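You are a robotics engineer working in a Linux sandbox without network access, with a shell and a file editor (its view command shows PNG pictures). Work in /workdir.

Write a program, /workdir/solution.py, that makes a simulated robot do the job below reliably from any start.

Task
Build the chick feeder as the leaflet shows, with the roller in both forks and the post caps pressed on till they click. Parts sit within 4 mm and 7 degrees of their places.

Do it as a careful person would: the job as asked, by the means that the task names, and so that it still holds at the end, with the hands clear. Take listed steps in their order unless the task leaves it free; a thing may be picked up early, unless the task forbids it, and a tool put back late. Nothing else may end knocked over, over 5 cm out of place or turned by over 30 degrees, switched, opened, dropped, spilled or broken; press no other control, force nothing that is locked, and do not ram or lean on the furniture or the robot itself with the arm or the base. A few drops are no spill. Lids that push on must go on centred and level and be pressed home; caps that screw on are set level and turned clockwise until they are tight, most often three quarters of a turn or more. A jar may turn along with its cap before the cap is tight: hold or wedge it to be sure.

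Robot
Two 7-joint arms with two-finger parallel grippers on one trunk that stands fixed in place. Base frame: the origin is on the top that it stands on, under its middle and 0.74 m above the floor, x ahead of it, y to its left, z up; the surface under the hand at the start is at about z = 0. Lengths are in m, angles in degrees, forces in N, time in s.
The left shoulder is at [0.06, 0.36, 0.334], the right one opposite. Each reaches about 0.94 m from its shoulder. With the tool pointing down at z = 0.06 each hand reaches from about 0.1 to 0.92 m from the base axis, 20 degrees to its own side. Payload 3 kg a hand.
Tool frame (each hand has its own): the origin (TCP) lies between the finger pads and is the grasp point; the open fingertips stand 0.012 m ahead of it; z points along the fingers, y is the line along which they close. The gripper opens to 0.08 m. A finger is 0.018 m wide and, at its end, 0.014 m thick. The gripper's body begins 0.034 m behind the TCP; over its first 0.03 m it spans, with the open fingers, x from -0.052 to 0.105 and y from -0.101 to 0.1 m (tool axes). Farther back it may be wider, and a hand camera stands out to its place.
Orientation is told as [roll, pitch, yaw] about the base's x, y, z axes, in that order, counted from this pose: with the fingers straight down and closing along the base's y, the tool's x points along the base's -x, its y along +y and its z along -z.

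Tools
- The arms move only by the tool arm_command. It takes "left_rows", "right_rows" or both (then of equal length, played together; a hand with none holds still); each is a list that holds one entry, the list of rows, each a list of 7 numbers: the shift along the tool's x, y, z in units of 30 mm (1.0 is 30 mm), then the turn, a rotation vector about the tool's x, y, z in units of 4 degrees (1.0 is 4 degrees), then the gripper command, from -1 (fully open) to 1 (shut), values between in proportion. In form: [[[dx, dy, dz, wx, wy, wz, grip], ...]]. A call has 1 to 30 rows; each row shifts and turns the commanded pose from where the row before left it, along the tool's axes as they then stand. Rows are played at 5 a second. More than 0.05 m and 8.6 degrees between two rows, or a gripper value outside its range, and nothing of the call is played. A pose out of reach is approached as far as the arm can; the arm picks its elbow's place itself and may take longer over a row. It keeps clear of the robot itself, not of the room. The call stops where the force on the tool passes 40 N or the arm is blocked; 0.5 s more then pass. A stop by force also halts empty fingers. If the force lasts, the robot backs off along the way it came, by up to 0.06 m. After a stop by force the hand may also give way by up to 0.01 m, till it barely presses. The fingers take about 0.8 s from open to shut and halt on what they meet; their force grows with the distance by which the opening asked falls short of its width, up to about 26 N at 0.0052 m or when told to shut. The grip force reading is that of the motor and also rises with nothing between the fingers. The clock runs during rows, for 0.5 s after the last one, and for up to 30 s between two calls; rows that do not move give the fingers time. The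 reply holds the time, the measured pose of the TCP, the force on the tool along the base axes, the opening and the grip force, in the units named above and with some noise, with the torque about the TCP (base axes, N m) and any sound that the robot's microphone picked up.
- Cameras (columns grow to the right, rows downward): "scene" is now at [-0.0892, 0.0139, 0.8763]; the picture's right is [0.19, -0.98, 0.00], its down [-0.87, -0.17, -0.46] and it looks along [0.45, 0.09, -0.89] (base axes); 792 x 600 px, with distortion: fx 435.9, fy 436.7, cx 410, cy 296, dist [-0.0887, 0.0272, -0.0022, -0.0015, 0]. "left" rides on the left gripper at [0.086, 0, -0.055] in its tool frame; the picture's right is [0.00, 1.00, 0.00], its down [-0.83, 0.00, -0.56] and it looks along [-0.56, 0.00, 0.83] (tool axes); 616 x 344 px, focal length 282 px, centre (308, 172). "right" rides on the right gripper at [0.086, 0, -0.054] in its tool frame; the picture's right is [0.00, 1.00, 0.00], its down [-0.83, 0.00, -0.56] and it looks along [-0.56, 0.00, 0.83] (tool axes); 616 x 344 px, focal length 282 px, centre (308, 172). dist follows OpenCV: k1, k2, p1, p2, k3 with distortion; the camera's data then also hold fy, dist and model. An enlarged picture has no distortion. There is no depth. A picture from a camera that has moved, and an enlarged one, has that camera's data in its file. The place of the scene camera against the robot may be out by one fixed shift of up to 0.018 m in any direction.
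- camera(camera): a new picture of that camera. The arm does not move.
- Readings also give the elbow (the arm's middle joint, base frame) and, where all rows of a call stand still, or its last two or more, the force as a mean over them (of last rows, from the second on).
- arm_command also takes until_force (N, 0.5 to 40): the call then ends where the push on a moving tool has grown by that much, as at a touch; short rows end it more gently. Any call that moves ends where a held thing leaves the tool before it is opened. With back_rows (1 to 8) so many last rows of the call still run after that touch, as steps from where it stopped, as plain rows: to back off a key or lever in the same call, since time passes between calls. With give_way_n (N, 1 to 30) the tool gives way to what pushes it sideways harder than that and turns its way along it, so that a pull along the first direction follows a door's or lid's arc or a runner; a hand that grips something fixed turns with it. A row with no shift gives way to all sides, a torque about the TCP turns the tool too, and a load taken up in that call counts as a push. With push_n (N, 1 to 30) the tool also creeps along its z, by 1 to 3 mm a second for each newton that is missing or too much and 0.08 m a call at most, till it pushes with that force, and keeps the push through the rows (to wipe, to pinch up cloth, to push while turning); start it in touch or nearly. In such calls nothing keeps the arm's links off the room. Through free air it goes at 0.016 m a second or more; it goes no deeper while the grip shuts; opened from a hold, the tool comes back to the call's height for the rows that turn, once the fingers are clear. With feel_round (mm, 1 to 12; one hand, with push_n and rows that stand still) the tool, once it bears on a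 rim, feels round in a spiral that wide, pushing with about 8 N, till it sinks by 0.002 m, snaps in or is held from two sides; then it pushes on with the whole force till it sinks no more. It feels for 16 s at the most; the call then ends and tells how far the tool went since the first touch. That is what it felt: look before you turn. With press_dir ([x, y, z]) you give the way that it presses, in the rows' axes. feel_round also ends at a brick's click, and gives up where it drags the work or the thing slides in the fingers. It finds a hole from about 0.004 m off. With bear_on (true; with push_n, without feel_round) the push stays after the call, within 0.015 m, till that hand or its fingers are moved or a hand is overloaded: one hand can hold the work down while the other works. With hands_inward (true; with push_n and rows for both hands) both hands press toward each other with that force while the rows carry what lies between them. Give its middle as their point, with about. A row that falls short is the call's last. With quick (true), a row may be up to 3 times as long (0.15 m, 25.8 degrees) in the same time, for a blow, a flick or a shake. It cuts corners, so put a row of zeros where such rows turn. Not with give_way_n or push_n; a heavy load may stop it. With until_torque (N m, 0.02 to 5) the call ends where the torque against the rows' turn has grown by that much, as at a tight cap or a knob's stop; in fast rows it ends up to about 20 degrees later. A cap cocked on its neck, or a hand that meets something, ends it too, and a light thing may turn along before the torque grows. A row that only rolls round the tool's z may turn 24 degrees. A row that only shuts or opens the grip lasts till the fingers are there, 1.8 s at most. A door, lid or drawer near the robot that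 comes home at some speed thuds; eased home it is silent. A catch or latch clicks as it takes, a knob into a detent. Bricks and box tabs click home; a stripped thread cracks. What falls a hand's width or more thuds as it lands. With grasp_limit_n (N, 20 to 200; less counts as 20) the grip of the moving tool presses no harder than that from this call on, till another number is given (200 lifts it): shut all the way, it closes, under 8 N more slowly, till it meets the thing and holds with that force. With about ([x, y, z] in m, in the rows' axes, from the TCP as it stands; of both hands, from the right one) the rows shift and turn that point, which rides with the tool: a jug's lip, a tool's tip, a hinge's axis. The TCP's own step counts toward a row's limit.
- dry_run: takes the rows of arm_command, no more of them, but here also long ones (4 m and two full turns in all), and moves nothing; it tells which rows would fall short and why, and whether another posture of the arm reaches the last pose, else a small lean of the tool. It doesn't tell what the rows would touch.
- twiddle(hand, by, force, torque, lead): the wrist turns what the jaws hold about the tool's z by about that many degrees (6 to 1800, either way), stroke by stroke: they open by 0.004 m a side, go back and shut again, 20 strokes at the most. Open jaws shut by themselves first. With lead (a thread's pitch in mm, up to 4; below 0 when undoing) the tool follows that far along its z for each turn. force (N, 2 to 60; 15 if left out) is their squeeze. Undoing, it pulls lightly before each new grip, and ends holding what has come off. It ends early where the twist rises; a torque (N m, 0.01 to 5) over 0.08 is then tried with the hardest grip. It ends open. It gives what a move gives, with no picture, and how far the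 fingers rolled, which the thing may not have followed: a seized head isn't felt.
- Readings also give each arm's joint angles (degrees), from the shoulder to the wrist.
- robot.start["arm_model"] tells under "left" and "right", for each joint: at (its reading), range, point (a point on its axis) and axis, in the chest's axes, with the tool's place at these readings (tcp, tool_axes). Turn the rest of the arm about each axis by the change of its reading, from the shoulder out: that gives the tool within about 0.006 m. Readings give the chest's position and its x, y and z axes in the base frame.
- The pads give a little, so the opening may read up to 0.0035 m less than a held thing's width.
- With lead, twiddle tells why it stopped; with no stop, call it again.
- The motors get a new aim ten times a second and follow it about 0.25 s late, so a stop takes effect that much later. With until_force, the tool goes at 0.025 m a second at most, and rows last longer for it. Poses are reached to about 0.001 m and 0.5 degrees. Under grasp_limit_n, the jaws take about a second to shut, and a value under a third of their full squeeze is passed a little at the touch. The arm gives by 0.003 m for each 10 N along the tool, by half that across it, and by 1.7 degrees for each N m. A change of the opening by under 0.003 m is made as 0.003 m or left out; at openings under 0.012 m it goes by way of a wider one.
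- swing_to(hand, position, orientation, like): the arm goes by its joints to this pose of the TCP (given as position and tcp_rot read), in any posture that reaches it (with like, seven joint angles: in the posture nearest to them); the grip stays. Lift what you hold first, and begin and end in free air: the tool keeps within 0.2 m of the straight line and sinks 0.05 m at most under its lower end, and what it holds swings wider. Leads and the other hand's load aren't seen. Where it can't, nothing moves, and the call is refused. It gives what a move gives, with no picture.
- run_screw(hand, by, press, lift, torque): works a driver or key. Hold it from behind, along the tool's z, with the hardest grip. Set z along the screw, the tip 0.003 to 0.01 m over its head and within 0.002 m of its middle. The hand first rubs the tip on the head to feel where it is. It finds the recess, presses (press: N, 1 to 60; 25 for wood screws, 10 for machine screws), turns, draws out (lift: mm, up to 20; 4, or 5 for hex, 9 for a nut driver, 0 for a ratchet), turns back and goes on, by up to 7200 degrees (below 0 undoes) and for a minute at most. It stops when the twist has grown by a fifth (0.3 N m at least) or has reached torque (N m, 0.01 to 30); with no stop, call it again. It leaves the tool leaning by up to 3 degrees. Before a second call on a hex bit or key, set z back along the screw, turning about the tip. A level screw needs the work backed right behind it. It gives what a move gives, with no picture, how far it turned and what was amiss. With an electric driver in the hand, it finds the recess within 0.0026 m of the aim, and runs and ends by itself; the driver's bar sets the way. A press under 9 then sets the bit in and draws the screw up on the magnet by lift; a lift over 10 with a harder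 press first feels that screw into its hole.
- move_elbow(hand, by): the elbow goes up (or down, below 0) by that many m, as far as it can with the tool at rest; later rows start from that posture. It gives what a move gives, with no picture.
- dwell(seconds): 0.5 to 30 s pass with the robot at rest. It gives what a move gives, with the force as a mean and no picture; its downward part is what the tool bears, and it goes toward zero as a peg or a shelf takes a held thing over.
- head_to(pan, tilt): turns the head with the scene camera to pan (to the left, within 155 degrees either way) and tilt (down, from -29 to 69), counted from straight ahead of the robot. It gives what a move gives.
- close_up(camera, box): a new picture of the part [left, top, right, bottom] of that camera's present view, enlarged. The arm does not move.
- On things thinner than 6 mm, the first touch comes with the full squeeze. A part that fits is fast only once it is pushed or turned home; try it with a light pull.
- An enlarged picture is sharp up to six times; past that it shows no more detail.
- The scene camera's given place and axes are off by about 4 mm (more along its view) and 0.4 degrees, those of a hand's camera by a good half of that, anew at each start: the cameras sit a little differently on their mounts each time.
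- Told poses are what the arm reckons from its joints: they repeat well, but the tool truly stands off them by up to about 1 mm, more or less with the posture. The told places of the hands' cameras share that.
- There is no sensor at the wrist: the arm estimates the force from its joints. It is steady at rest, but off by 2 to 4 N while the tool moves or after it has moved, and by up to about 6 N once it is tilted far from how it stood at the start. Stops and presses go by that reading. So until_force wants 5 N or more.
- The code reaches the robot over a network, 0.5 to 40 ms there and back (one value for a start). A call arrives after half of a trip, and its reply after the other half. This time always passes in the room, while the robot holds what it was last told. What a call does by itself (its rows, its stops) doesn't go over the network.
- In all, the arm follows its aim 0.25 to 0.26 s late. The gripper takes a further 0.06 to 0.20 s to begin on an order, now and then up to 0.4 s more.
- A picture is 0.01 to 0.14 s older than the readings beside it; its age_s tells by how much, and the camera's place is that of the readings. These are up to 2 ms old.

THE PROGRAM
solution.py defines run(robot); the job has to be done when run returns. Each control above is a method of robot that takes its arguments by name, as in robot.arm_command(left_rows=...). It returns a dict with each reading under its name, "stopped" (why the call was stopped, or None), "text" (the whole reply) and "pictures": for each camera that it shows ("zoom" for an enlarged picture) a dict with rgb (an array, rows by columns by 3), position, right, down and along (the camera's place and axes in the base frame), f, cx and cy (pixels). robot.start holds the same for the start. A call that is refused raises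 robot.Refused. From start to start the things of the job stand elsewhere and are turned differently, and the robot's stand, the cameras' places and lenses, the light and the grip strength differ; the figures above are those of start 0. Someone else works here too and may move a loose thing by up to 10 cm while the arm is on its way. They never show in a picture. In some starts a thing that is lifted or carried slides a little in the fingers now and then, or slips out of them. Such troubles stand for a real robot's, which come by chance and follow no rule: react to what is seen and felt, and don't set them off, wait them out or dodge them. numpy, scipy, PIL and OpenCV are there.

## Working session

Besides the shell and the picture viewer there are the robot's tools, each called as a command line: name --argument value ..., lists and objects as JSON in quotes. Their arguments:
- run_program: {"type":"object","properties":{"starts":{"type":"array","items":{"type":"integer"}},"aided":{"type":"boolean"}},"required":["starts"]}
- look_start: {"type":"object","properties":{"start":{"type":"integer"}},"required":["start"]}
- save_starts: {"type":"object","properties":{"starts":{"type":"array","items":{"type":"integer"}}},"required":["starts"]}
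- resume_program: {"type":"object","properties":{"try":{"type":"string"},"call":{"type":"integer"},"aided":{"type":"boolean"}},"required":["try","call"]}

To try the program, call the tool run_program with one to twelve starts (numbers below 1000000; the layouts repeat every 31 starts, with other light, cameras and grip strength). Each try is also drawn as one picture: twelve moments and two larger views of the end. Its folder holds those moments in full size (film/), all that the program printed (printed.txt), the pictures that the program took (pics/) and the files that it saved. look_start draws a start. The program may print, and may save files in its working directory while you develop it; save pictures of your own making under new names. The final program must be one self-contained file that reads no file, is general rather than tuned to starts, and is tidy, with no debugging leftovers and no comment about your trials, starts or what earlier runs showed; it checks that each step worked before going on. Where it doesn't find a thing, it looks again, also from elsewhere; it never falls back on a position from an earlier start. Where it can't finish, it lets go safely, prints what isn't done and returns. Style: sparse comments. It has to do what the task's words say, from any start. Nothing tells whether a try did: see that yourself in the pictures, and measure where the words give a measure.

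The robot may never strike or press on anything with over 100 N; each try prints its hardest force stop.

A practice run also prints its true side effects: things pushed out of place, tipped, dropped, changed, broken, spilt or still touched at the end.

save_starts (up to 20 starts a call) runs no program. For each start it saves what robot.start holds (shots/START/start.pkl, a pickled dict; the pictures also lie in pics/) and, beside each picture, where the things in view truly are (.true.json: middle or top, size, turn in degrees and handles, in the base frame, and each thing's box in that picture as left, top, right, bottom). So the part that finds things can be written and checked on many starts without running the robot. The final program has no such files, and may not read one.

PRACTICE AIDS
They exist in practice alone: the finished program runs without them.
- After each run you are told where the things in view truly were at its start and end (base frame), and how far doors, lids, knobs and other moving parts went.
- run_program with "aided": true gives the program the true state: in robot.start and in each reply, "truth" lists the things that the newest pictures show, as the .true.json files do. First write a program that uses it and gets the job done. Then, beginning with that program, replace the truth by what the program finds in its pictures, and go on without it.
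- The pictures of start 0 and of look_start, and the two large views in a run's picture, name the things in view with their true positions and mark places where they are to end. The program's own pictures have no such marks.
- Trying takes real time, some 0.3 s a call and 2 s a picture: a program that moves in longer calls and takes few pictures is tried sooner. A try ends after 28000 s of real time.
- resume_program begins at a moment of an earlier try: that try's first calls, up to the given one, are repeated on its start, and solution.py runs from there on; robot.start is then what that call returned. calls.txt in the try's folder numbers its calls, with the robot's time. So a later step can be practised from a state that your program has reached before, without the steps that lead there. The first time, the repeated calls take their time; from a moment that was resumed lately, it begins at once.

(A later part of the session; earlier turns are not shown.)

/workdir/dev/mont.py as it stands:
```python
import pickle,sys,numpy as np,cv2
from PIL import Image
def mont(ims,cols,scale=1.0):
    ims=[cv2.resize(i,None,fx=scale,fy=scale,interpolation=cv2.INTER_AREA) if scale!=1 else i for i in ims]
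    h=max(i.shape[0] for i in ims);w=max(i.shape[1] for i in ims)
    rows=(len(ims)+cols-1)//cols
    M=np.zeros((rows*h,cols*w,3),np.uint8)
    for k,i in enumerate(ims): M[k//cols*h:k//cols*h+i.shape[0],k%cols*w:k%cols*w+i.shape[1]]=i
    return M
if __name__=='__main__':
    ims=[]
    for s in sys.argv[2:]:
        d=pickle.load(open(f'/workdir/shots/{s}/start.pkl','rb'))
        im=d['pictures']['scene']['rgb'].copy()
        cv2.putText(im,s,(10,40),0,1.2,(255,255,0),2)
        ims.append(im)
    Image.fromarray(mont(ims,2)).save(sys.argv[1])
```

View /workdir/dev/m1.png

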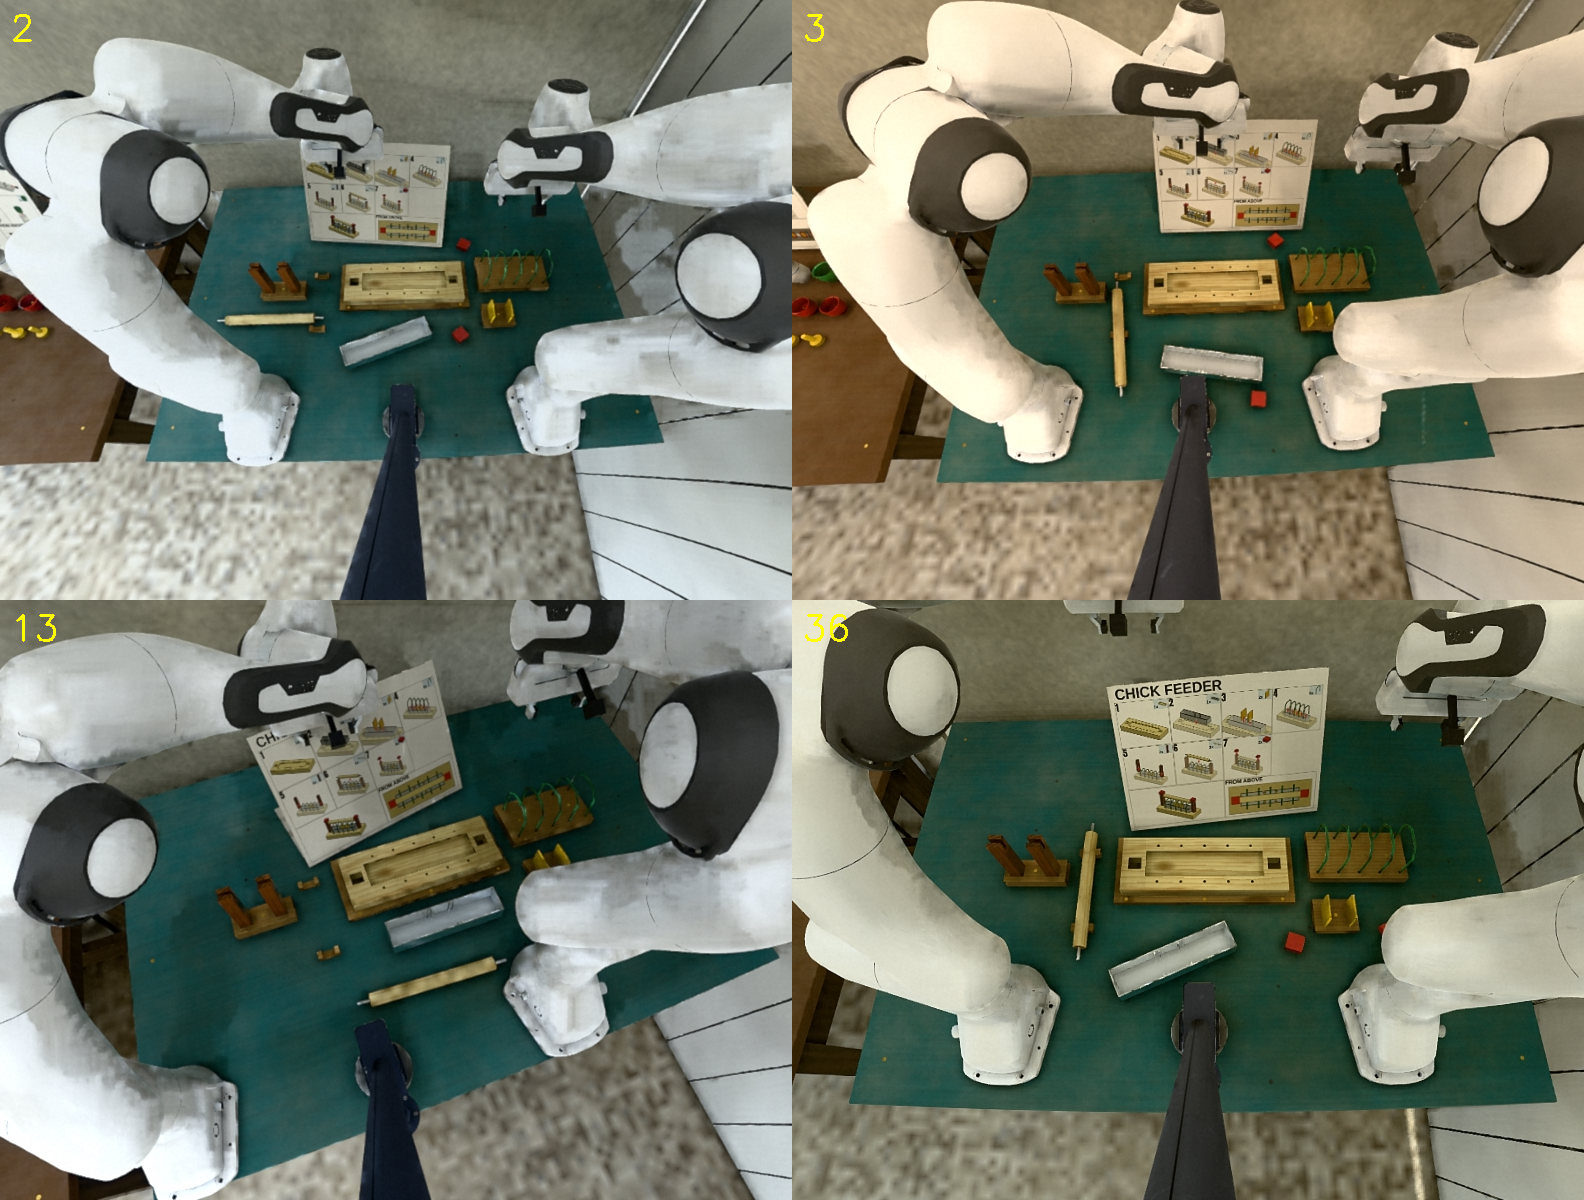

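View /workdir/dev/m2.png

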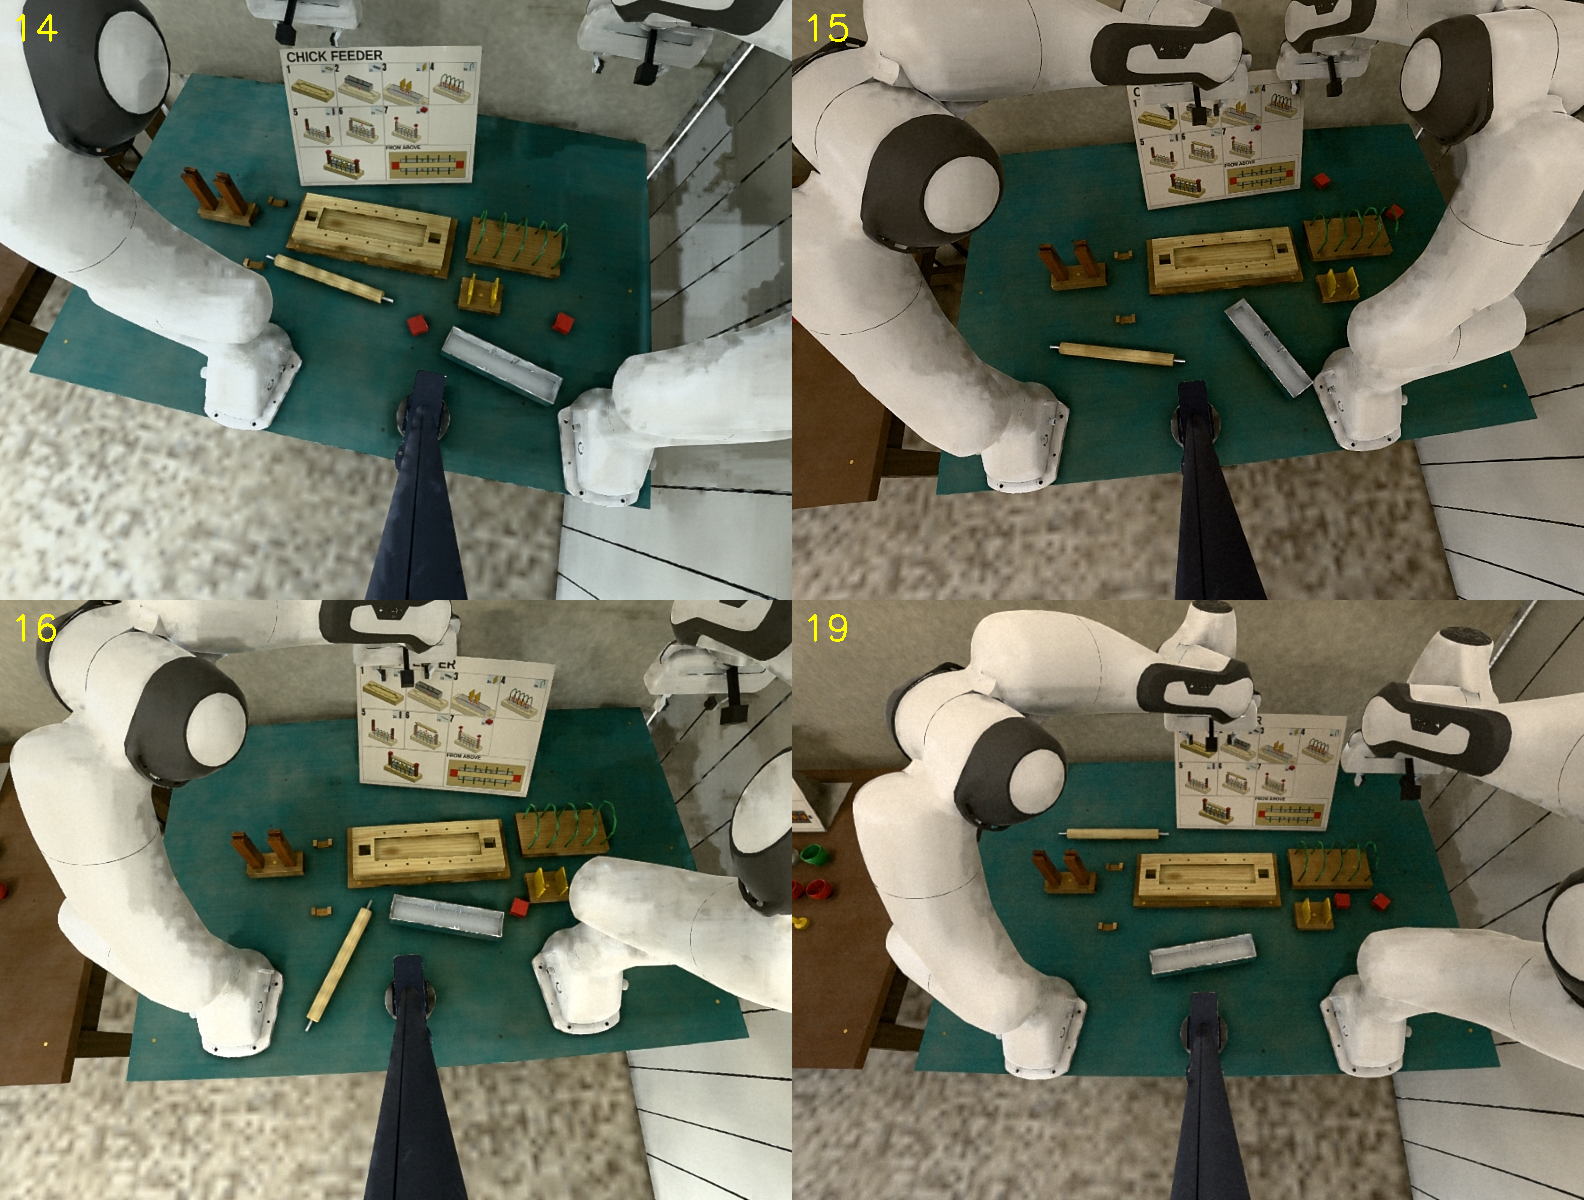

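```bash
cd /workdir; cat shots/36/pics/000_scene.true.json; echo; cat > solution.py <<'E'
import numpy as np
from PIL import Image
def run(robot):
    print(robot.start.keys())
    r=robot.close_up(camera='scene',box=[300,55,550,240]); print(r.keys(), r['text'], {k:v for k,v in r['pictures']['zoom'].items() if k!='rgb'}, r['pictures']['zoom']['rgb'].shape)
    for b in ([315,90,435,180],[425,80,545,170],[320,150,440,240],[420,150,540,240],[315,225,415,310],[410,225,510,310],[500,210,630,310],[500,280,630,370],[185,215,315,315],[310,310,450,410],[260,280,340,370]):
        r=robot.close_up(camera='scene',box=b);print(r['pictures']['zoom']['rgb'].shape,r['pictures']['zoom']['f'], r.get('time_s'))
E
```

```text
{"time_s": 0.0, "things": [{"name": "feed trough", "centre": [0.136, 0.05, 0.02], "size": [0.24, 0.056, 0.04], "yaw": -66.0, "tilt": 0, "foot_top_z": [0.0, 0.04], "box": [316, 321, 445, 401]}, {"name": "wire hoop", "centre": [0.365, -0.249, 0.052], "size": [0.005, 0.089, 0.096], "yaw": -90.0, "tilt": 3, "foot_top_z": [0.004, 0.1], "box": [521, 223, 537, 274]}, {"name": "wire hoop", "centre": [0.365, -0.293, 0.052], "size": [0.005, 0.089, 0.096], "yaw": -90.0, "tilt": 3, "foot_top_z": [0.004, 0.1], "box": [541, 223, 560, 274]}, {"name": "wire hoop", "centre": [0.365, -0.337, 0.052], "size": [0.005, 0.089, 0.096], "yaw": -90.0, "tilt": 3, "foot_top_z": [0.004, 0.1], "box": [561, 223, 581, 274]}, {"name": "wire hoop", "centre": [0.365, -0.381, 0.052], "size": [0.005, 0.089, 0.096], "yaw": -90.0, "tilt": 3, "foot_top_z": [0.004, 0.1], "box": [580, 224, 604, 274]}, {"name": "wire hoop", "centre": [0.365, -0.425, 0.052], "size": [0.005, 0.089, 0.096], "yaw": -90.0, "tilt": 3, "foot_top_z": [0.004, 0.1], "box": [602, 224, 625, 274]}, {"name": "trough divider", "centre": [0.23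, -0.25, 0.033], "size": [0.005, 0.05, 0.058], "yaw": -90.0, "tilt": 0, "foot_top_z": [0.004, 0.062], "box": [529, 295, 540, 327]}, {"name": "forked post", "centre": [0.325, 0.38, 0.076], "size": [0.026, 0.026, 0.145], "yaw": -90.0, "tilt": 0, "foot_top_z": [0.003, 0.148], "box": [193, 235, 234, 276]}, {"name": "trough divider", "centre": [0.23, -0.3, 0.033], "size": [0.005, 0.05, 0.058], "yaw": -90.0, "tilt": 0, "foot_top_z": [0.004, 0.062], "box": [553, 295, 565, 327]}, {"name": "forked post", "centre": [0.325, 0.305, 0.076], "size": [0.026, 0.026, 0.145], "yaw": -90.0, "tilt": 0, "foot_top_z": [0.003, 0.148], "box": [234, 235, 268, 276]}, {"name": "guard roller", "centre": [0.29, 0.235, 0.017], "size": [0.306, 0.026, 0.026], "yaw": 0.0, "tilt": 0, "foot_top_z": [0.004, 0.03], "box": [281, 223, 305, 361]}, {"name": "post cap", "centre": [0.198, -0.386, 0.009], "size": [0.034, 0.034, 0.018], "yaw": -67.0, "tilt": 0, "foot_top_z": [0.0, 0.018], "box": [586, 322, 595, 335]}, {"name": "post cap", "centre": [0.173, -0.188, 0.009], "size": [0.034, 0.034, 0.018], "yaw": -108.0, "tilt": 0, "foot_top_z": [0.0, 0.018], "box": [492, 331, 514, 355]}, {"name": "leaflet", "centre": [0.555, -0.045, 0.133], "size": [0.42, 0.193, 0.265], "yaw": -83.0, "tilt": 0, "foot_top_z": [0.0, 0.265], "box": [313, 66, 539, 231]}]}
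```

run_program --starts '[36]' --aided true

```text
start 36: the program ran to its end; ended at 1 s after 12 calls; force stops 0; side effects: none; picture: runs/004_start36/film.png
truly, at the start (base frame, m): feed trough middle [0.136, 0.05, 0.02], turned -66.0 degrees; wire hoop middle [0.365, -0.249, 0.052], turned -90.0 degrees; wire hoop middle [0.365, -0.293, 0.052], turned -90.0 degrees; wire hoop middle [0.365, -0.337, 0.052], turned -90.0 degrees; wire hoop middle [0.365, -0.381, 0.052], turned -90.0 degrees; wire hoop middle [0.365, -0.425, 0.052], turned -90.0 degrees; trough divider middle [0.23, -0.25, 0.033], turned -90.0 degrees; forked post middle [0.325, 0.38, 0.076], turned -90.0 degrees; trough divider middle [0.23, -0.3, 0.033], turned -90.0 degrees; forked post middle [0.325, 0.305, 0.076], turned -90.0 degrees; guard roller middle [0.29, 0.235, 0.017], turned 0.0 degrees; post cap middle [0.198, -0.386, 0.009], turned -67.0 degrees; post cap middle [0.173, -0.188, 0.009], turned -108.0 degrees; leaflet middle [0.555, -0.045, 0.133], turned -83.0 degrees
truly, at the end (base frame, m): feed trough middle [0.136, 0.05, 0.02], turned -66.0 degrees; wire hoop middle [0.365, -0.249, 0.052], turned -90.0 degrees; wire hoop middle [0.365, -0.293, 0.052], turned -90.0 degrees; wire hoop middle [0.365, -0.337, 0.052], turned -90.0 degrees; wire hoop middle [0.365, -0.381, 0.052], turned -90.0 degrees; wire hoop middle [0.365, -0.425, 0.052], turned -90.0 degrees; trough divider middle [0.23, -0.25, 0.033], turned -90.0 degrees; forked post middle [0.325, 0.38, 0.076], turned -90.0 degrees; trough divider middle [0.23, -0.3, 0.033], turned -90.0 degrees; forked post middle [0.325, 0.305, 0.076], turned -90.0 degrees; guard roller middle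 [0.29, 0.235, 0.017], turned 0.0 degrees; post cap middle [0.198, -0.386, 0.009], turned -67.0 degrees; post cap middle [0.173, -0.188, 0.009], turned -108.0 degrees; leaflet middle [0.555, -0.045, 0.133], turned -83.0 degrees
dict_keys(['stopped', 'text', 'time_s', 'left_position', 'left_tcp_rot', 'left_wrist_force', 'left_ft_torque', 'left_gripper_width', 'left_grasp_force', 'left_joint angles', 'left_elbow', 'right_position', 'right_tcp_rot', 'right_wrist_force', 'right_ft_torque', 'right_gripper_width', 'right_grasp_force', 'right_joint angles', 'right_elbow', 'chest position', 'chest axes', 'head pan, tilt', 'truth', 'pictures', 'arm_model'])
dict_keys(['stopped', 'text', '3.08 times; it has an f, cx and cy of its own', 'truth', 'pictures']) 3.08 times; it has an f, cx and cy of its own {'position': array([-9.390e-02, -4.000e-04,  8.715e-01]), 'right': array([-0.0056, -1.    ,  0.    ]), 'down': array([-0.9187,  0.0051, -0.3949]), 'along': array([ 0.3949, -0.0022, -0.9187]), 'f': 1396.8, 'cx': 346.6, 'cy': 767.2, 'age_s': 0.044} (600, 792, 3)
(600, 792, 3) 2929.6 None
(600, 792, 3) 2885.3 None
(600, 792, 3) 2965.3 None
(600, 792, 3) 2939.3 None
(600, 792, 3) 3196.5 None
(600, 792, 3) 3189.8 None
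(600, 792, 3) 2659.7 None
(600, 792, 3) 2652.8 None
(600, 792, 3) 2673.1 None
(600, 792, 3) 2542.2 None
(600, 792, 3) 2998.7 None
```

```bash
cd /workdir; ls -R runs/004_start36; cat runs/004_start36/calls.txt; cat > dev/mp.py <<'E'
import sys,numpy as np
from PIL import Image
from mont import mont
import cv2,os
out,cols,scale=sys.argv[1],int(sys.argv[2]),float(sys.argv[3])
ims=[]
for f in sys.argv[4:]:
    im=np.array(Image.open(f).convert('RGB')); cv2.putText(im,os.path.basename(f),(5,20),0,0.6,(255,255,0),1); ims.append(im)
Image.fromarray(mont(ims,cols,scale)).save(out)
E
P=runs/004_start36/pics; ls $P; python3 dev/mp.py dev/m1.png 2 1 $(ls $P/*zoom.png | sed -n 2,5p);  python3 dev/mp.py dev/m2.png 2 1 $(ls $P/*zoom.png | sed -n 6,9p); python3 dev/mp.py dev/m3.png 2 1 $(ls $P/*zoom.png | sed -n 10,12p)
```

```text
runs/004_start36:
calls.txt
film
film.png
pics
printed.txt
solution.py

runs/004_start36/film:
00_0s.png
01_0s.png
02_0s.png
03_0s.png
04_0s.png
05_0s.png
06_1s.png
07_1s.png
08_1s.png
09_1s.png
10_1s.png
11_1s.png

runs/004_start36/pics:
000_left.json
000_left.png
000_right.json
000_right.png
000_scene.json
000_scene.png
001_zoom.json
001_zoom.png
002_zoom.json
002_zoom.png
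003_zoom.json
003_zoom.png
004_zoom.json
004_zoom.png
005_zoom.json
005_zoom.png
006_zoom.json
006_zoom.png
007_zoom.json
007_zoom.png
008_zoom.json
008_zoom.png
009_zoom.json
009_zoom.png
010_zoom.json
010_zoom.png
011_zoom.json
011_zoom.png
012_zoom.json
012_zoom.png
1 0.1 s close_up
2 0.1 s close_up
3 0.1 s close_up
4 0.2 s close_up
5 0.2 s close_up
6 0.3 s close_up
7 0.3 s close_up
8 0.3 s close_up
9 0.4 s close_up
10 0.4 s close_up
11 0.5 s close_up
12 0.5 s close_up
000_left.json
000_left.png
000_right.json
000_right.png
000_scene.json
000_scene.png
001_zoom.json
001_zoom.png
002_zoom.json
002_zoom.png
003_zoom.json
003_zoom.png
004_zoom.json
004_zoom.png
005_zoom.json
005_zoom.png
006_zoom.json
006_zoom.png
007_zoom.json
007_zoom.png
008_zoom.json
008_zoom.png
009_zoom.json
009_zoom.png
010_zoom.json
010_zoom.png
011_zoom.json
011_zoom.png
012_zoom.json
012_zoom.png
```

View /workdir/dev/m1.png

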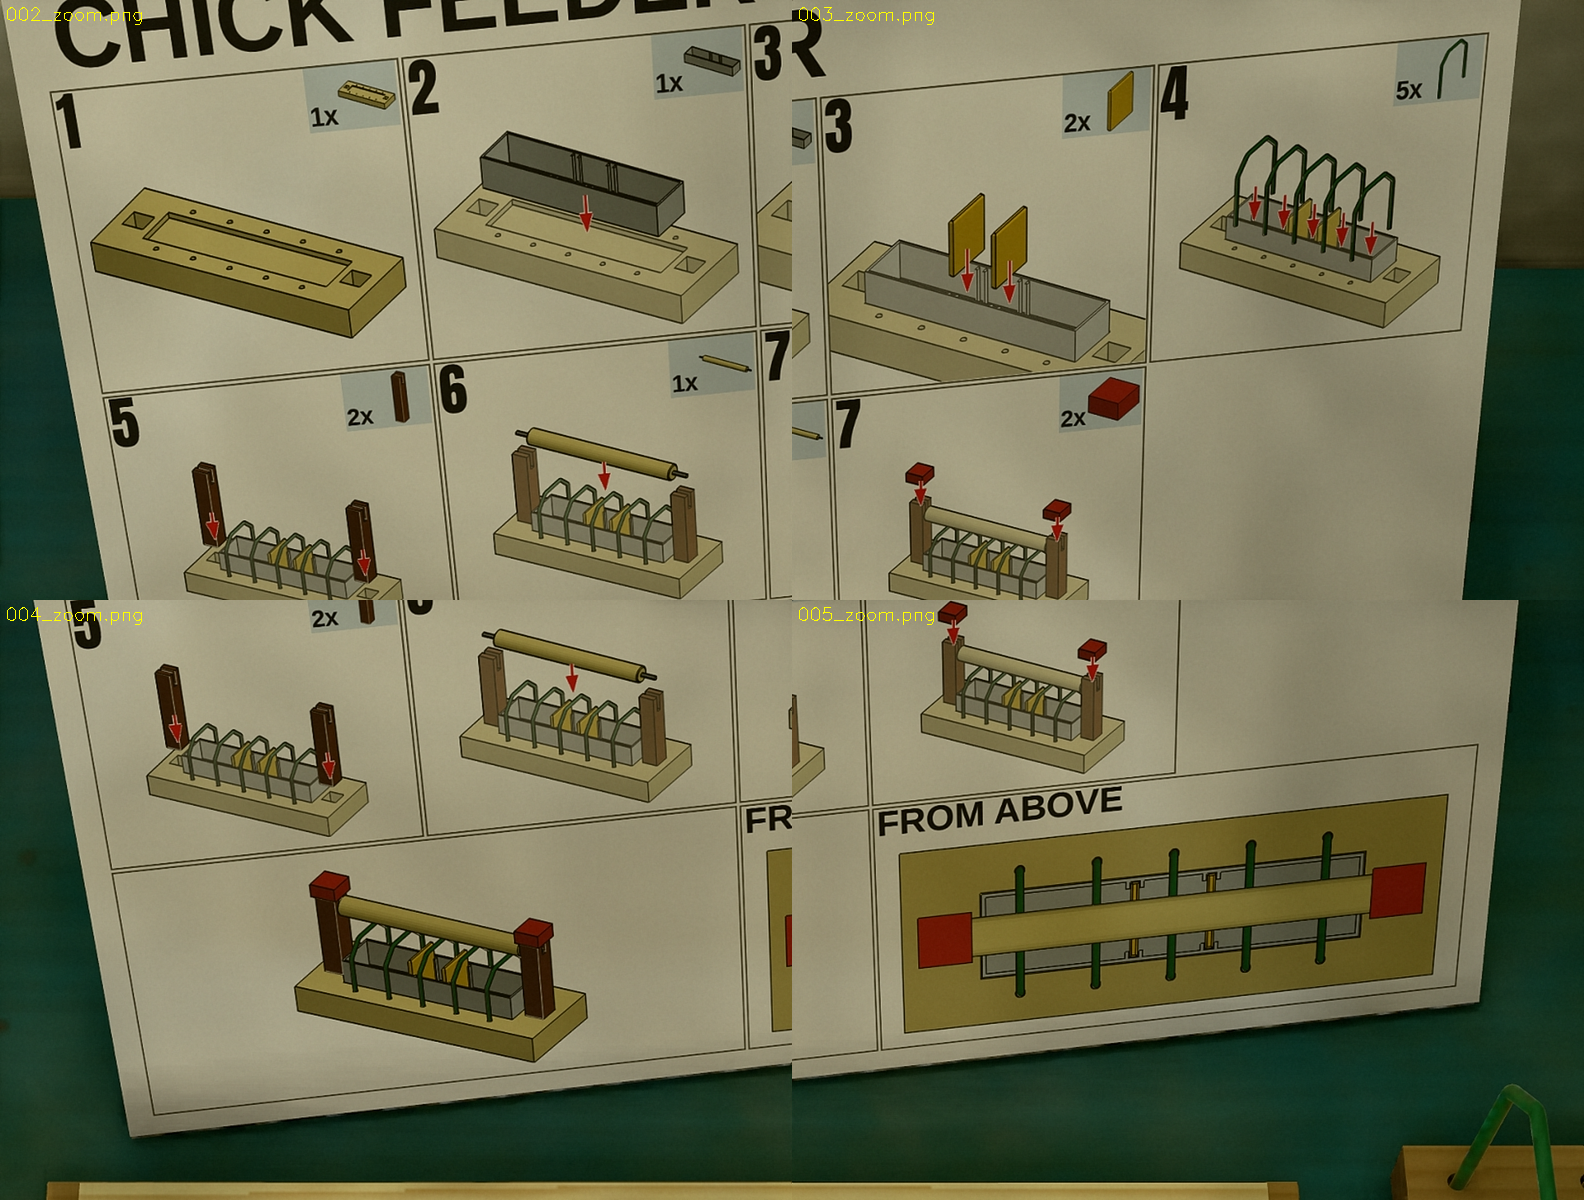

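View /workdir/dev/m2.png

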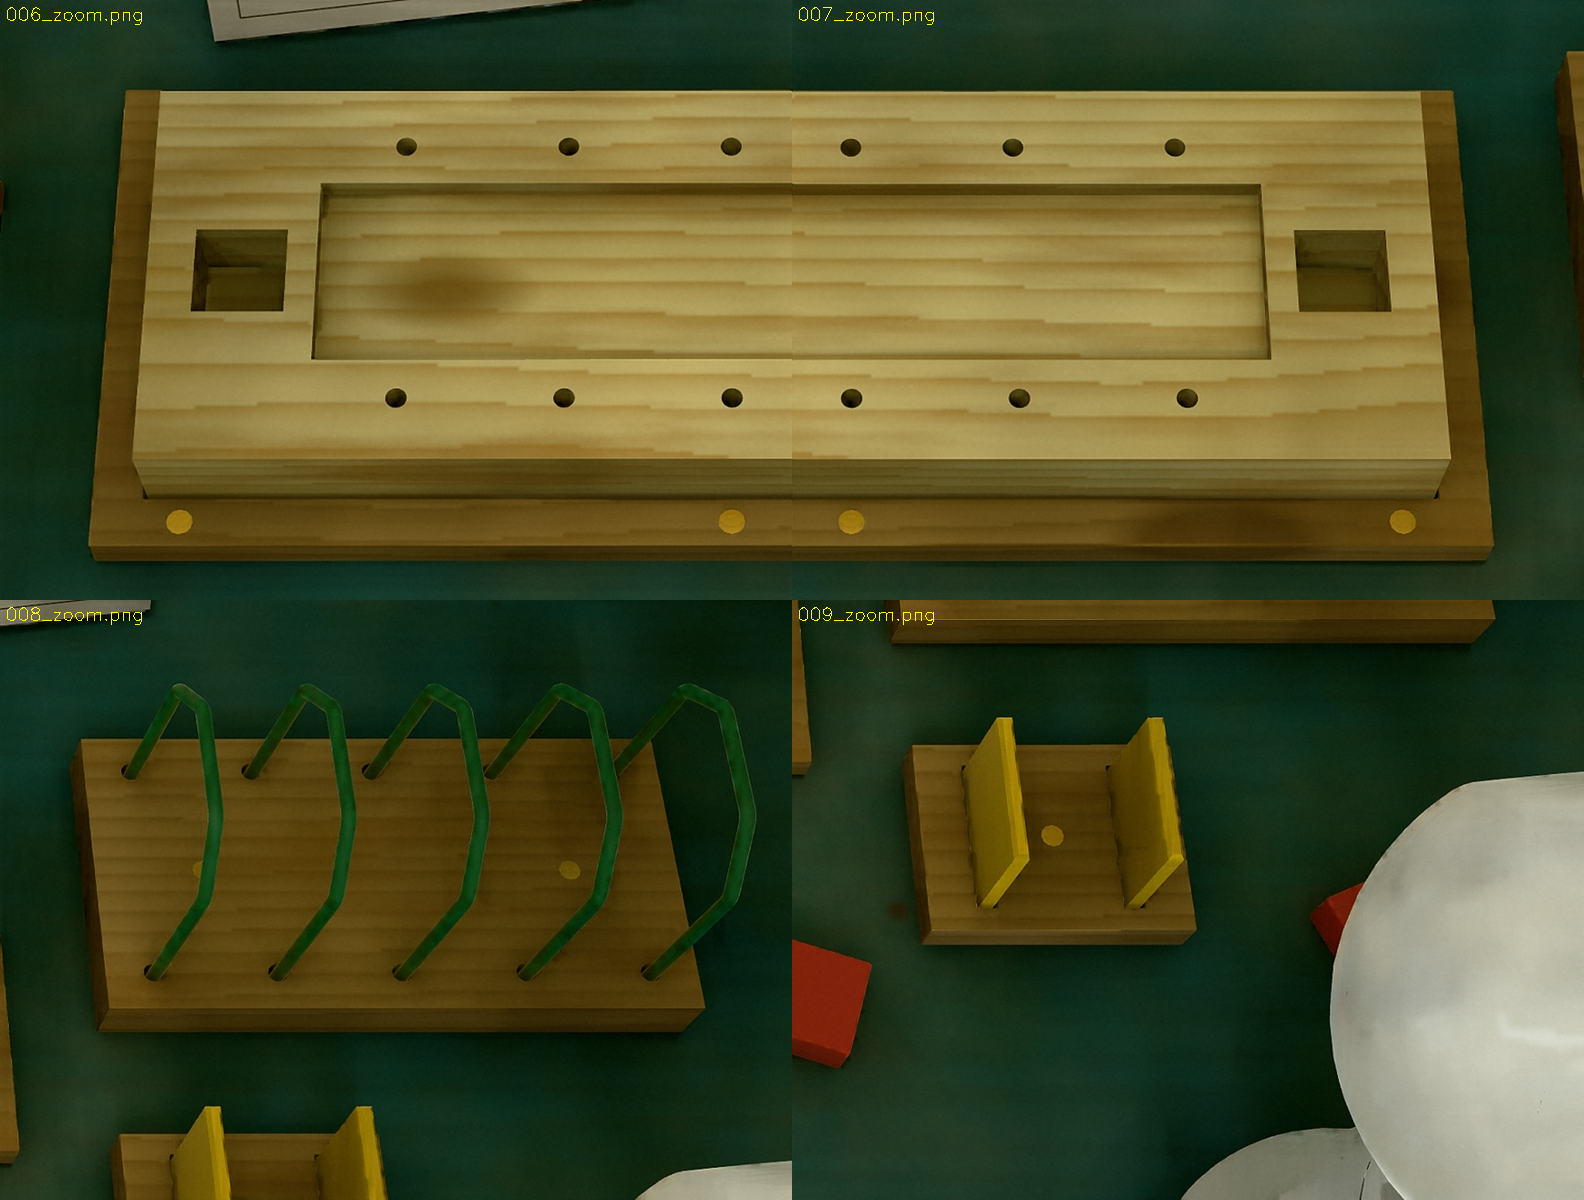

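View /workdir/dev/m3.png

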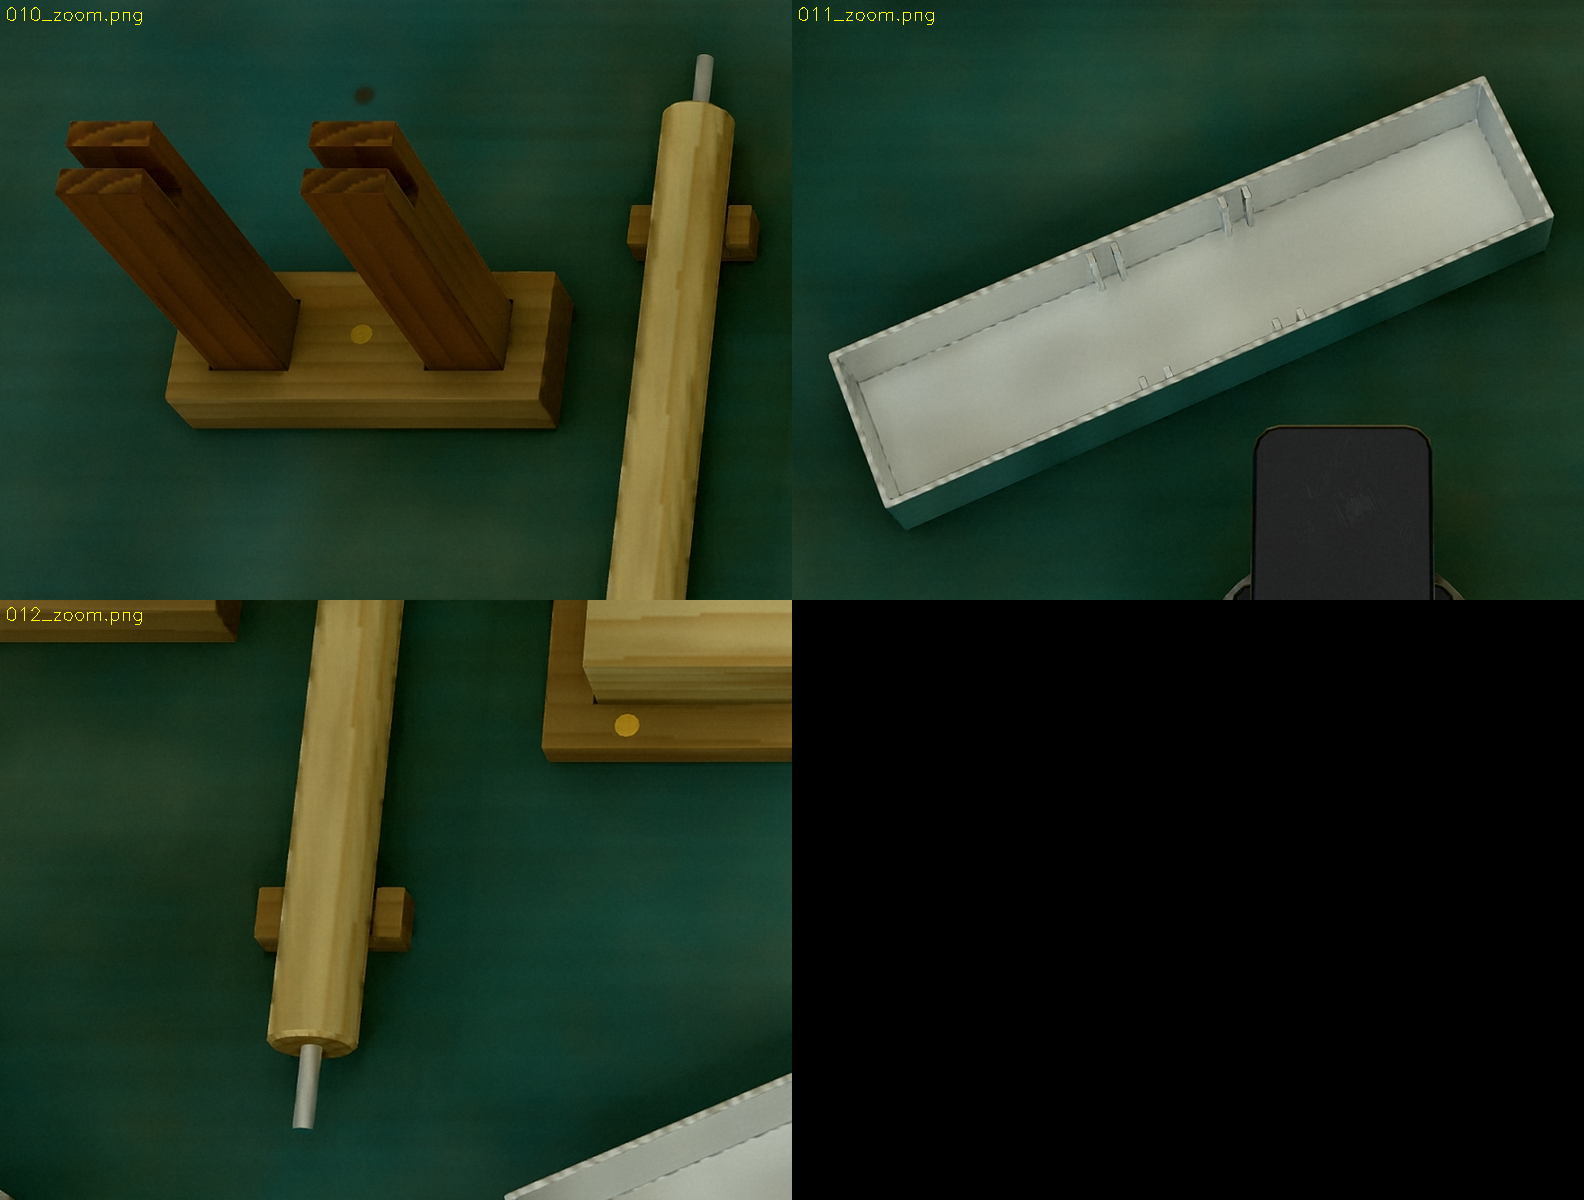

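```bash
cd /workdir; cat > dev/exlib.py <<'E'
import numpy as np, time, pickle, os
from scipy.spatial.transform import Rotation as Rot
R0=np.diag([-1.,1.,-1.])
def rpy(r,p,y): return Rot.from_euler('xyz',[r,p,y],degrees=True).as_matrix()@R0
class Bot:
    def __init__(s,robot):
        s.r=robot; s.st=dict(robot.start); s.grip={'left':-1.,'right':-1.}; s.log=[]
    def upd(s,r):
        s.st.update({k:v for k,v in r.items() if k!='pictures'}); return r
    def pose(s,h): return np.array(s.st[h+'_position']), rpy(*s.st[h+'_tcp_rot'])
    def rows(s,h,p,R,step=0.04,astep=7,grip=None,tail=0):
        p0,Rr=s.pose(h); p=np.array(p,float)
        rv=Rot.from_matrix(Rr.T@R).as_rotvec(degrees=True)
        n=max(1,int(np.ceil(max(np.linalg.norm(p-p0)/step,np.linalg.norm(rv)/astep))))
        if grip is not None: s.grip[h]=grip
        out=[]
        for i in range(n):
            Ri=Rr@Rot.from_rotvec(rv*i/n,degrees=True).as_matrix()
            out.append([*(Ri.T@(p-p0)/n/0.03).tolist(),*(rv/n/4).tolist(),s.grip[h]])
        return out+[[0]*6+[s.grip[h]]]*tail
    def go(s,h,p,R,step=0.04,astep=7,grip=None,tail=0,show=False,**kw):
        rows=s.rows(h,p,R,step,astep,grip,tail)
        for i in range(0,len(rows),30):
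            t=time.time()
            r=s.upd(s.r.arm_command(**{h+'_rows':[rows[i:i+30]]},**kw))
            if show: print(r['text'],r.keys())
            if r['stopped']: print('STOP',r['stopped']); break
        q,Q=s.pose(h)
        print(h,'t=%.1f'%s.st['time_s'],'wall %.1f'%(time.time()-t),'at',q,s.st[h+'_tcp_rot'],'err',np.round((q-p)*1000,1),np.round(Rot.from_matrix(Q@R.T).as_rotvec(degrees=True),2),'F',s.st[h+'_wrist_force'],'w',s.st[h+'_gripper_width'],s.st[h+'_grasp_force'],list(r.get('pictures',{})))
        return r
    def pic(s,cam,box=None,tag=''):
        t=time.time()
        r=s.r.camera(camera=cam) if box is None else s.r.close_up(camera=cam,box=[int(b) for b in box])
        p=list(r['pictures'].values())[0]
        s.log.append(dict(p,cam=cam,tag=tag,box=box,truth=r.get('truth'),st={k:v for k,v in s.st.items() if k not in('pictures','truth','text')}))
        print('pic',len(s.log)-1,cam,tag,p['rgb'].shape,p['f'],'wall %.1f'%(time.time()-t))
        return p
    def save(s,name='log.pkl'):
        pickle.dump(s.log,open(name,'wb')); print(os.getcwd())
def proj(p,X):
    d=np.asarray(X,float)-p['position']
    z=d@p['along']; return np.stack([p['cx']+p['f']*(d@p['right'])/z,p['cy']+p['f']*(d@p['down'])/z],-1)
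def zoomat(b,cam,ref,X,k,tag=''):
    u=proj(ref,X); h,w=ref['rgb'].shape[:2]
    cx=np.clip(u[0],w/k/2,w-w/k/2); cy=np.clip(u[1],h/k/2,h-h/k/2)
    return b.pic(cam,[cx-w/k/2,cy-h/k/2,cx+w/k/2,cy+h/k/2],tag)
def lookpose(X,R,dist):
    cam=np.array([0.086,0,-0.055]); al=np.array([-0.5617,0,0.8273])
    return np.array(X)-R@(cam+al*dist)
E
cat dev/exlib.py > solution.py; cat >> solution.py <<'E'
def run(robot):
    b=Bot(robot)
    r=b.go('left',[0.40,0.16,0.30],rpy(0,0,0),show=True)
    b.go('left',[0.40,0.16,0.30],rpy(0,0,0))
    b.go('left',[0.40,0.16,0.30],rpy(0,0,0))
    r=robot.dry_run(left_rows=[[[0,0,3,0,0,0,-1],[10,0,0,0,0,0,-1],[0,0,0,0,0,40,-1]]]); print(r)
    r=robot.dry_run(left_rows=[[[0,0,3,0,0,0,-1]]]); print(r)
    B=np.array([0.385,0.09,0.038])
    for yaw in (0,-90,-60,60):
        R=rpy(0,0,yaw)
        b.go('left',lookpose(B,R,0.33),R); b.go('left',lookpose(B,R,0.33),R)
        ref=b.pic('left',tag='base')
        for dy in (-0.11,0,0.11): zoomat(b,'left',ref,B+[0,dy,0],2.6,'base')
    b.go('left',[0.35,0.3,0.3],rpy(0,0,0))
    # the hands look at one another
    b.go('right',[0.35,-0.15,0.25],rpy(0,0,0))
    R=rpy(0,-50,-90)
    b.go('left',lookpose([0.35,-0.15,0.33],R,0.40),R)
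    b.pic('left',tag='hand')
    b.go('right',[0.35,-0.15,0.25],rpy(0,0,90))
    b.pic('left',tag='hand')
    b.go('right',[0.35,-0.15,0.25],rpy(0,0,90),grip=1,tail=4)
    b.pic('left',tag='hand')
    b.pic('right',tag='shut')
    b.pic('scene')
    b.save()
E
```

```text
(no output)
```

run_program --starts '[0]' --aided true

```text
start 0: the program ran to its end; ended at 28 s after 39 calls; force stops 0; side effects: none; picture: runs/005_start0/film.png
truly, at the start (base frame, m): feed trough middle [0.217, 0.078, 0.02], turned 73.0 degrees; wire hoop middle [0.415, -0.15, 0.052], turned -90.0 degrees; wire hoop middle [0.415, -0.194, 0.052], turned -90.0 degrees; wire hoop middle [0.415, -0.238, 0.052], turned -90.0 degrees; wire hoop middle [0.415, -0.282, 0.052], turned -90.0 degrees; wire hoop middle [0.415, -0.326, 0.052], turned -90.0 degrees; trough divider middle [0.28, -0.15, 0.033], turned -90.0 degrees; forked post middle [0.375, 0.48, 0.076], turned -90.0 degrees; trough divider middle [0.28, -0.2, 0.033], turned -90.0 degrees; forked post middle [0.375, 0.405, 0.076], turned -90.0 degrees; guard roller middle [0.34, 0.335, 0.017], turned 0.0 degrees; post cap middle [0.511, -0.026, 0.009], turned -123.0 degrees; post cap middle [0.275, -0.345, 0.009], turned -86.0 degrees; leaflet middle [0.667, 0.109, 0.133], turned -85.0 degrees; feeder base middle [0.385, 0.09, 0.019], turned -90.0 degrees
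truly, at the end (base frame, m): feed trough middle [0.217, 0.078, 0.02], turned 73.0 degrees; wire hoop middle [0.415, -0.15, 0.052], turned -90.0 degrees; wire hoop middle [0.415, -0.194, 0.052], turned -90.0 degrees; wire hoop middle [0.415, -0.238, 0.052], turned -90.0 degrees; wire hoop middle [0.415, -0.282, 0.052], turned -90.0 degrees; wire hoop middle [0.415, -0.326, 0.052], turned -90.0 degrees; trough divider middle [0.28, -0.15, 0.033], turned -90.0 degrees; forked post middle [0.375, 0.48, 0.076], turned -90.0 degrees; trough divider middle [0.28, -0.2, 0.033], turned -90.0 degrees; forked post middle [0.375, 0.405, 0.076], turned -90.0 degrees; guard roller middle [0.34, 0.335, 0.017], turned 0.0 degrees; post cap middle [0.511, -0.026, 0.009], turned -123.0 degrees; post cap middle [0.275, -0.345, 0.009], turned -86.0 degrees; feeder base middle [0.385, 0.09, 0.019], turned -90.0 degrees; leaflet middle [0.667, 0.109, 0.133], turned -85.0 degrees
[]
pic 0 left base (344, 616, 3) 281.9 wall 0.5
pic 1 left base (344, 616, 3) 729.0 wall 0.3
pic 2 left base (344, 616, 3) 729.0 wall 0.3
pic 3 left base (344, 616, 3) 732.6 wall 0.2
left t=7.8 wall 1.2 at [0.3858 0.1897 0.2561] [-0.1, -0.1, -90.1] err [0.8 0.3 0.1] [-0.1  0.1 -0.1] F [1.4, 0.5, -0.5] w 0.08 0.1 []
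left t=8.5 wall 0.7 at [0.3849 0.189  0.2558] [-0.1, 0.0, -89.9] err [-0.1 -0.4 -0.2] [-0.   0.1  0.1] F [1.1, 0.8, 0.2] w 0.08 0.1 []
pic 4 left base (344, 616, 3) 281.9 wall 0.3
pic 5 left base (344, 616, 3) 732.6 wall 0.3
pic 6 left base (344, 616, 3) 729.0 wall 0.3
pic 7 left base (344, 616, 3) 729.0 wall 0.3
left t=10.1 wall 0.6 at [0.335  0.1759 0.2556] [0.3, 0.1, -60.0] err [-0.3 -0.1 -0.4] [ 0.24 -0.21 -0.  ] F [1.1, 0.5, 0.7] w 0.08 0.1 []
left t=10.8 wall 0.3 at [0.3352 0.1759 0.2557] [0.3, 0.1, -60.2] err [-0.1 -0.1 -0.3] [ 0.24 -0.21 -0.2 ] F [1.4, 0.7, 0.8] w 0.08 0.1 []
pic 8 left base (344, 616, 3) 281.9 wall 0.4
pic 9 left base (344, 616, 3) 732.6 wall 0.3
pic 10 left base (344, 616, 3) 732.6 wall 0.3
pic 11 left base (344, 616, 3) 732.6 wall 0.3
left t=15.0 wall 1.5 at [0.3358 0.0039 0.2575] [-0.1, 0.1, 60.0] err [ 0.5 -0.1  1.5] [-0.14 -0.04  0.  ] F [0.9, 1.5, 0.8] w 0.08 0.0 []
left t=15.7 wall 0.6 at [0.3352 0.0049 0.2558] [-0.1, 0.2, 59.8] err [-0.1  0.9 -0.2] [-0.22  0.01 -0.2 ] F [1.7, 1.2, 0.5] w 0.08 0.0 []
pic 12 left base (344, 616, 3) 281.9 wall 0.3
pic 13 left base (344, 616, 3) 732.6 wall 0.3
pic 14 left base (344, 616, 3) 732.6 wall 0.3
pic 15 left base (344, 616, 3) 729.0 wall 0.3
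left t=18.1 wall 0.9 at [0.348  0.2995 0.2994] [-0.4, 0.3, 0.0] err [-2.  -0.5 -0.6] [-0.4  0.3  0. ] F [1.6, 2.1, 0.0] w 0.08 0.1 []
right t=19.8 wall 0.7 at [ 0.3495 -0.1502  0.2502] [-0.2, -0.1, -0.1] err [-0.5 -0.2  0.2] [-0.2 -0.1 -0.1] F [-0.6, -2.1, -1.6] w 0.08 0.0 []
left t=23.4 wall 1.2 at [0.3498 0.1505 0.4012] [0.5, -50.0, -90.2] err [-0.2 -0.   0.1] [-0.   -0.32  0.18] F [3.3, 1.2, -0.6] w 0.08 0.1 []
pic 16 left hand (344, 616, 3) 281.9 wall 0.8
right t=26.6 wall 1.1 at [ 0.3502 -0.1502  0.2499] [0.1, -0.1, 89.9] err [ 0.2 -0.2 -0.1] [ 0.1  0.1 -0.1] F [-0.5, -1.4, 0.6] w 0.08 0.1 []
pic 17 left hand (344, 616, 3) 281.9 wall 0.4
right t=28.1 wall 0.5 at [ 0.3501 -0.1501  0.2497] [0.1, -0.1, 90.1] err [ 0.1 -0.1 -0.3] [0.1 0.1 0.1] F [-0.4, -1.4, 0.4] w 0.0 20.4 []
pic 18 left hand (344, 616, 3) 281.9 wall 0.3
pic 19 right shut (344, 616, 3) 281.9 wall 0.3
pic 20 scene  (600, 792, 3) 435.9 wall 0.8
/workdir/runs/005_start0
```

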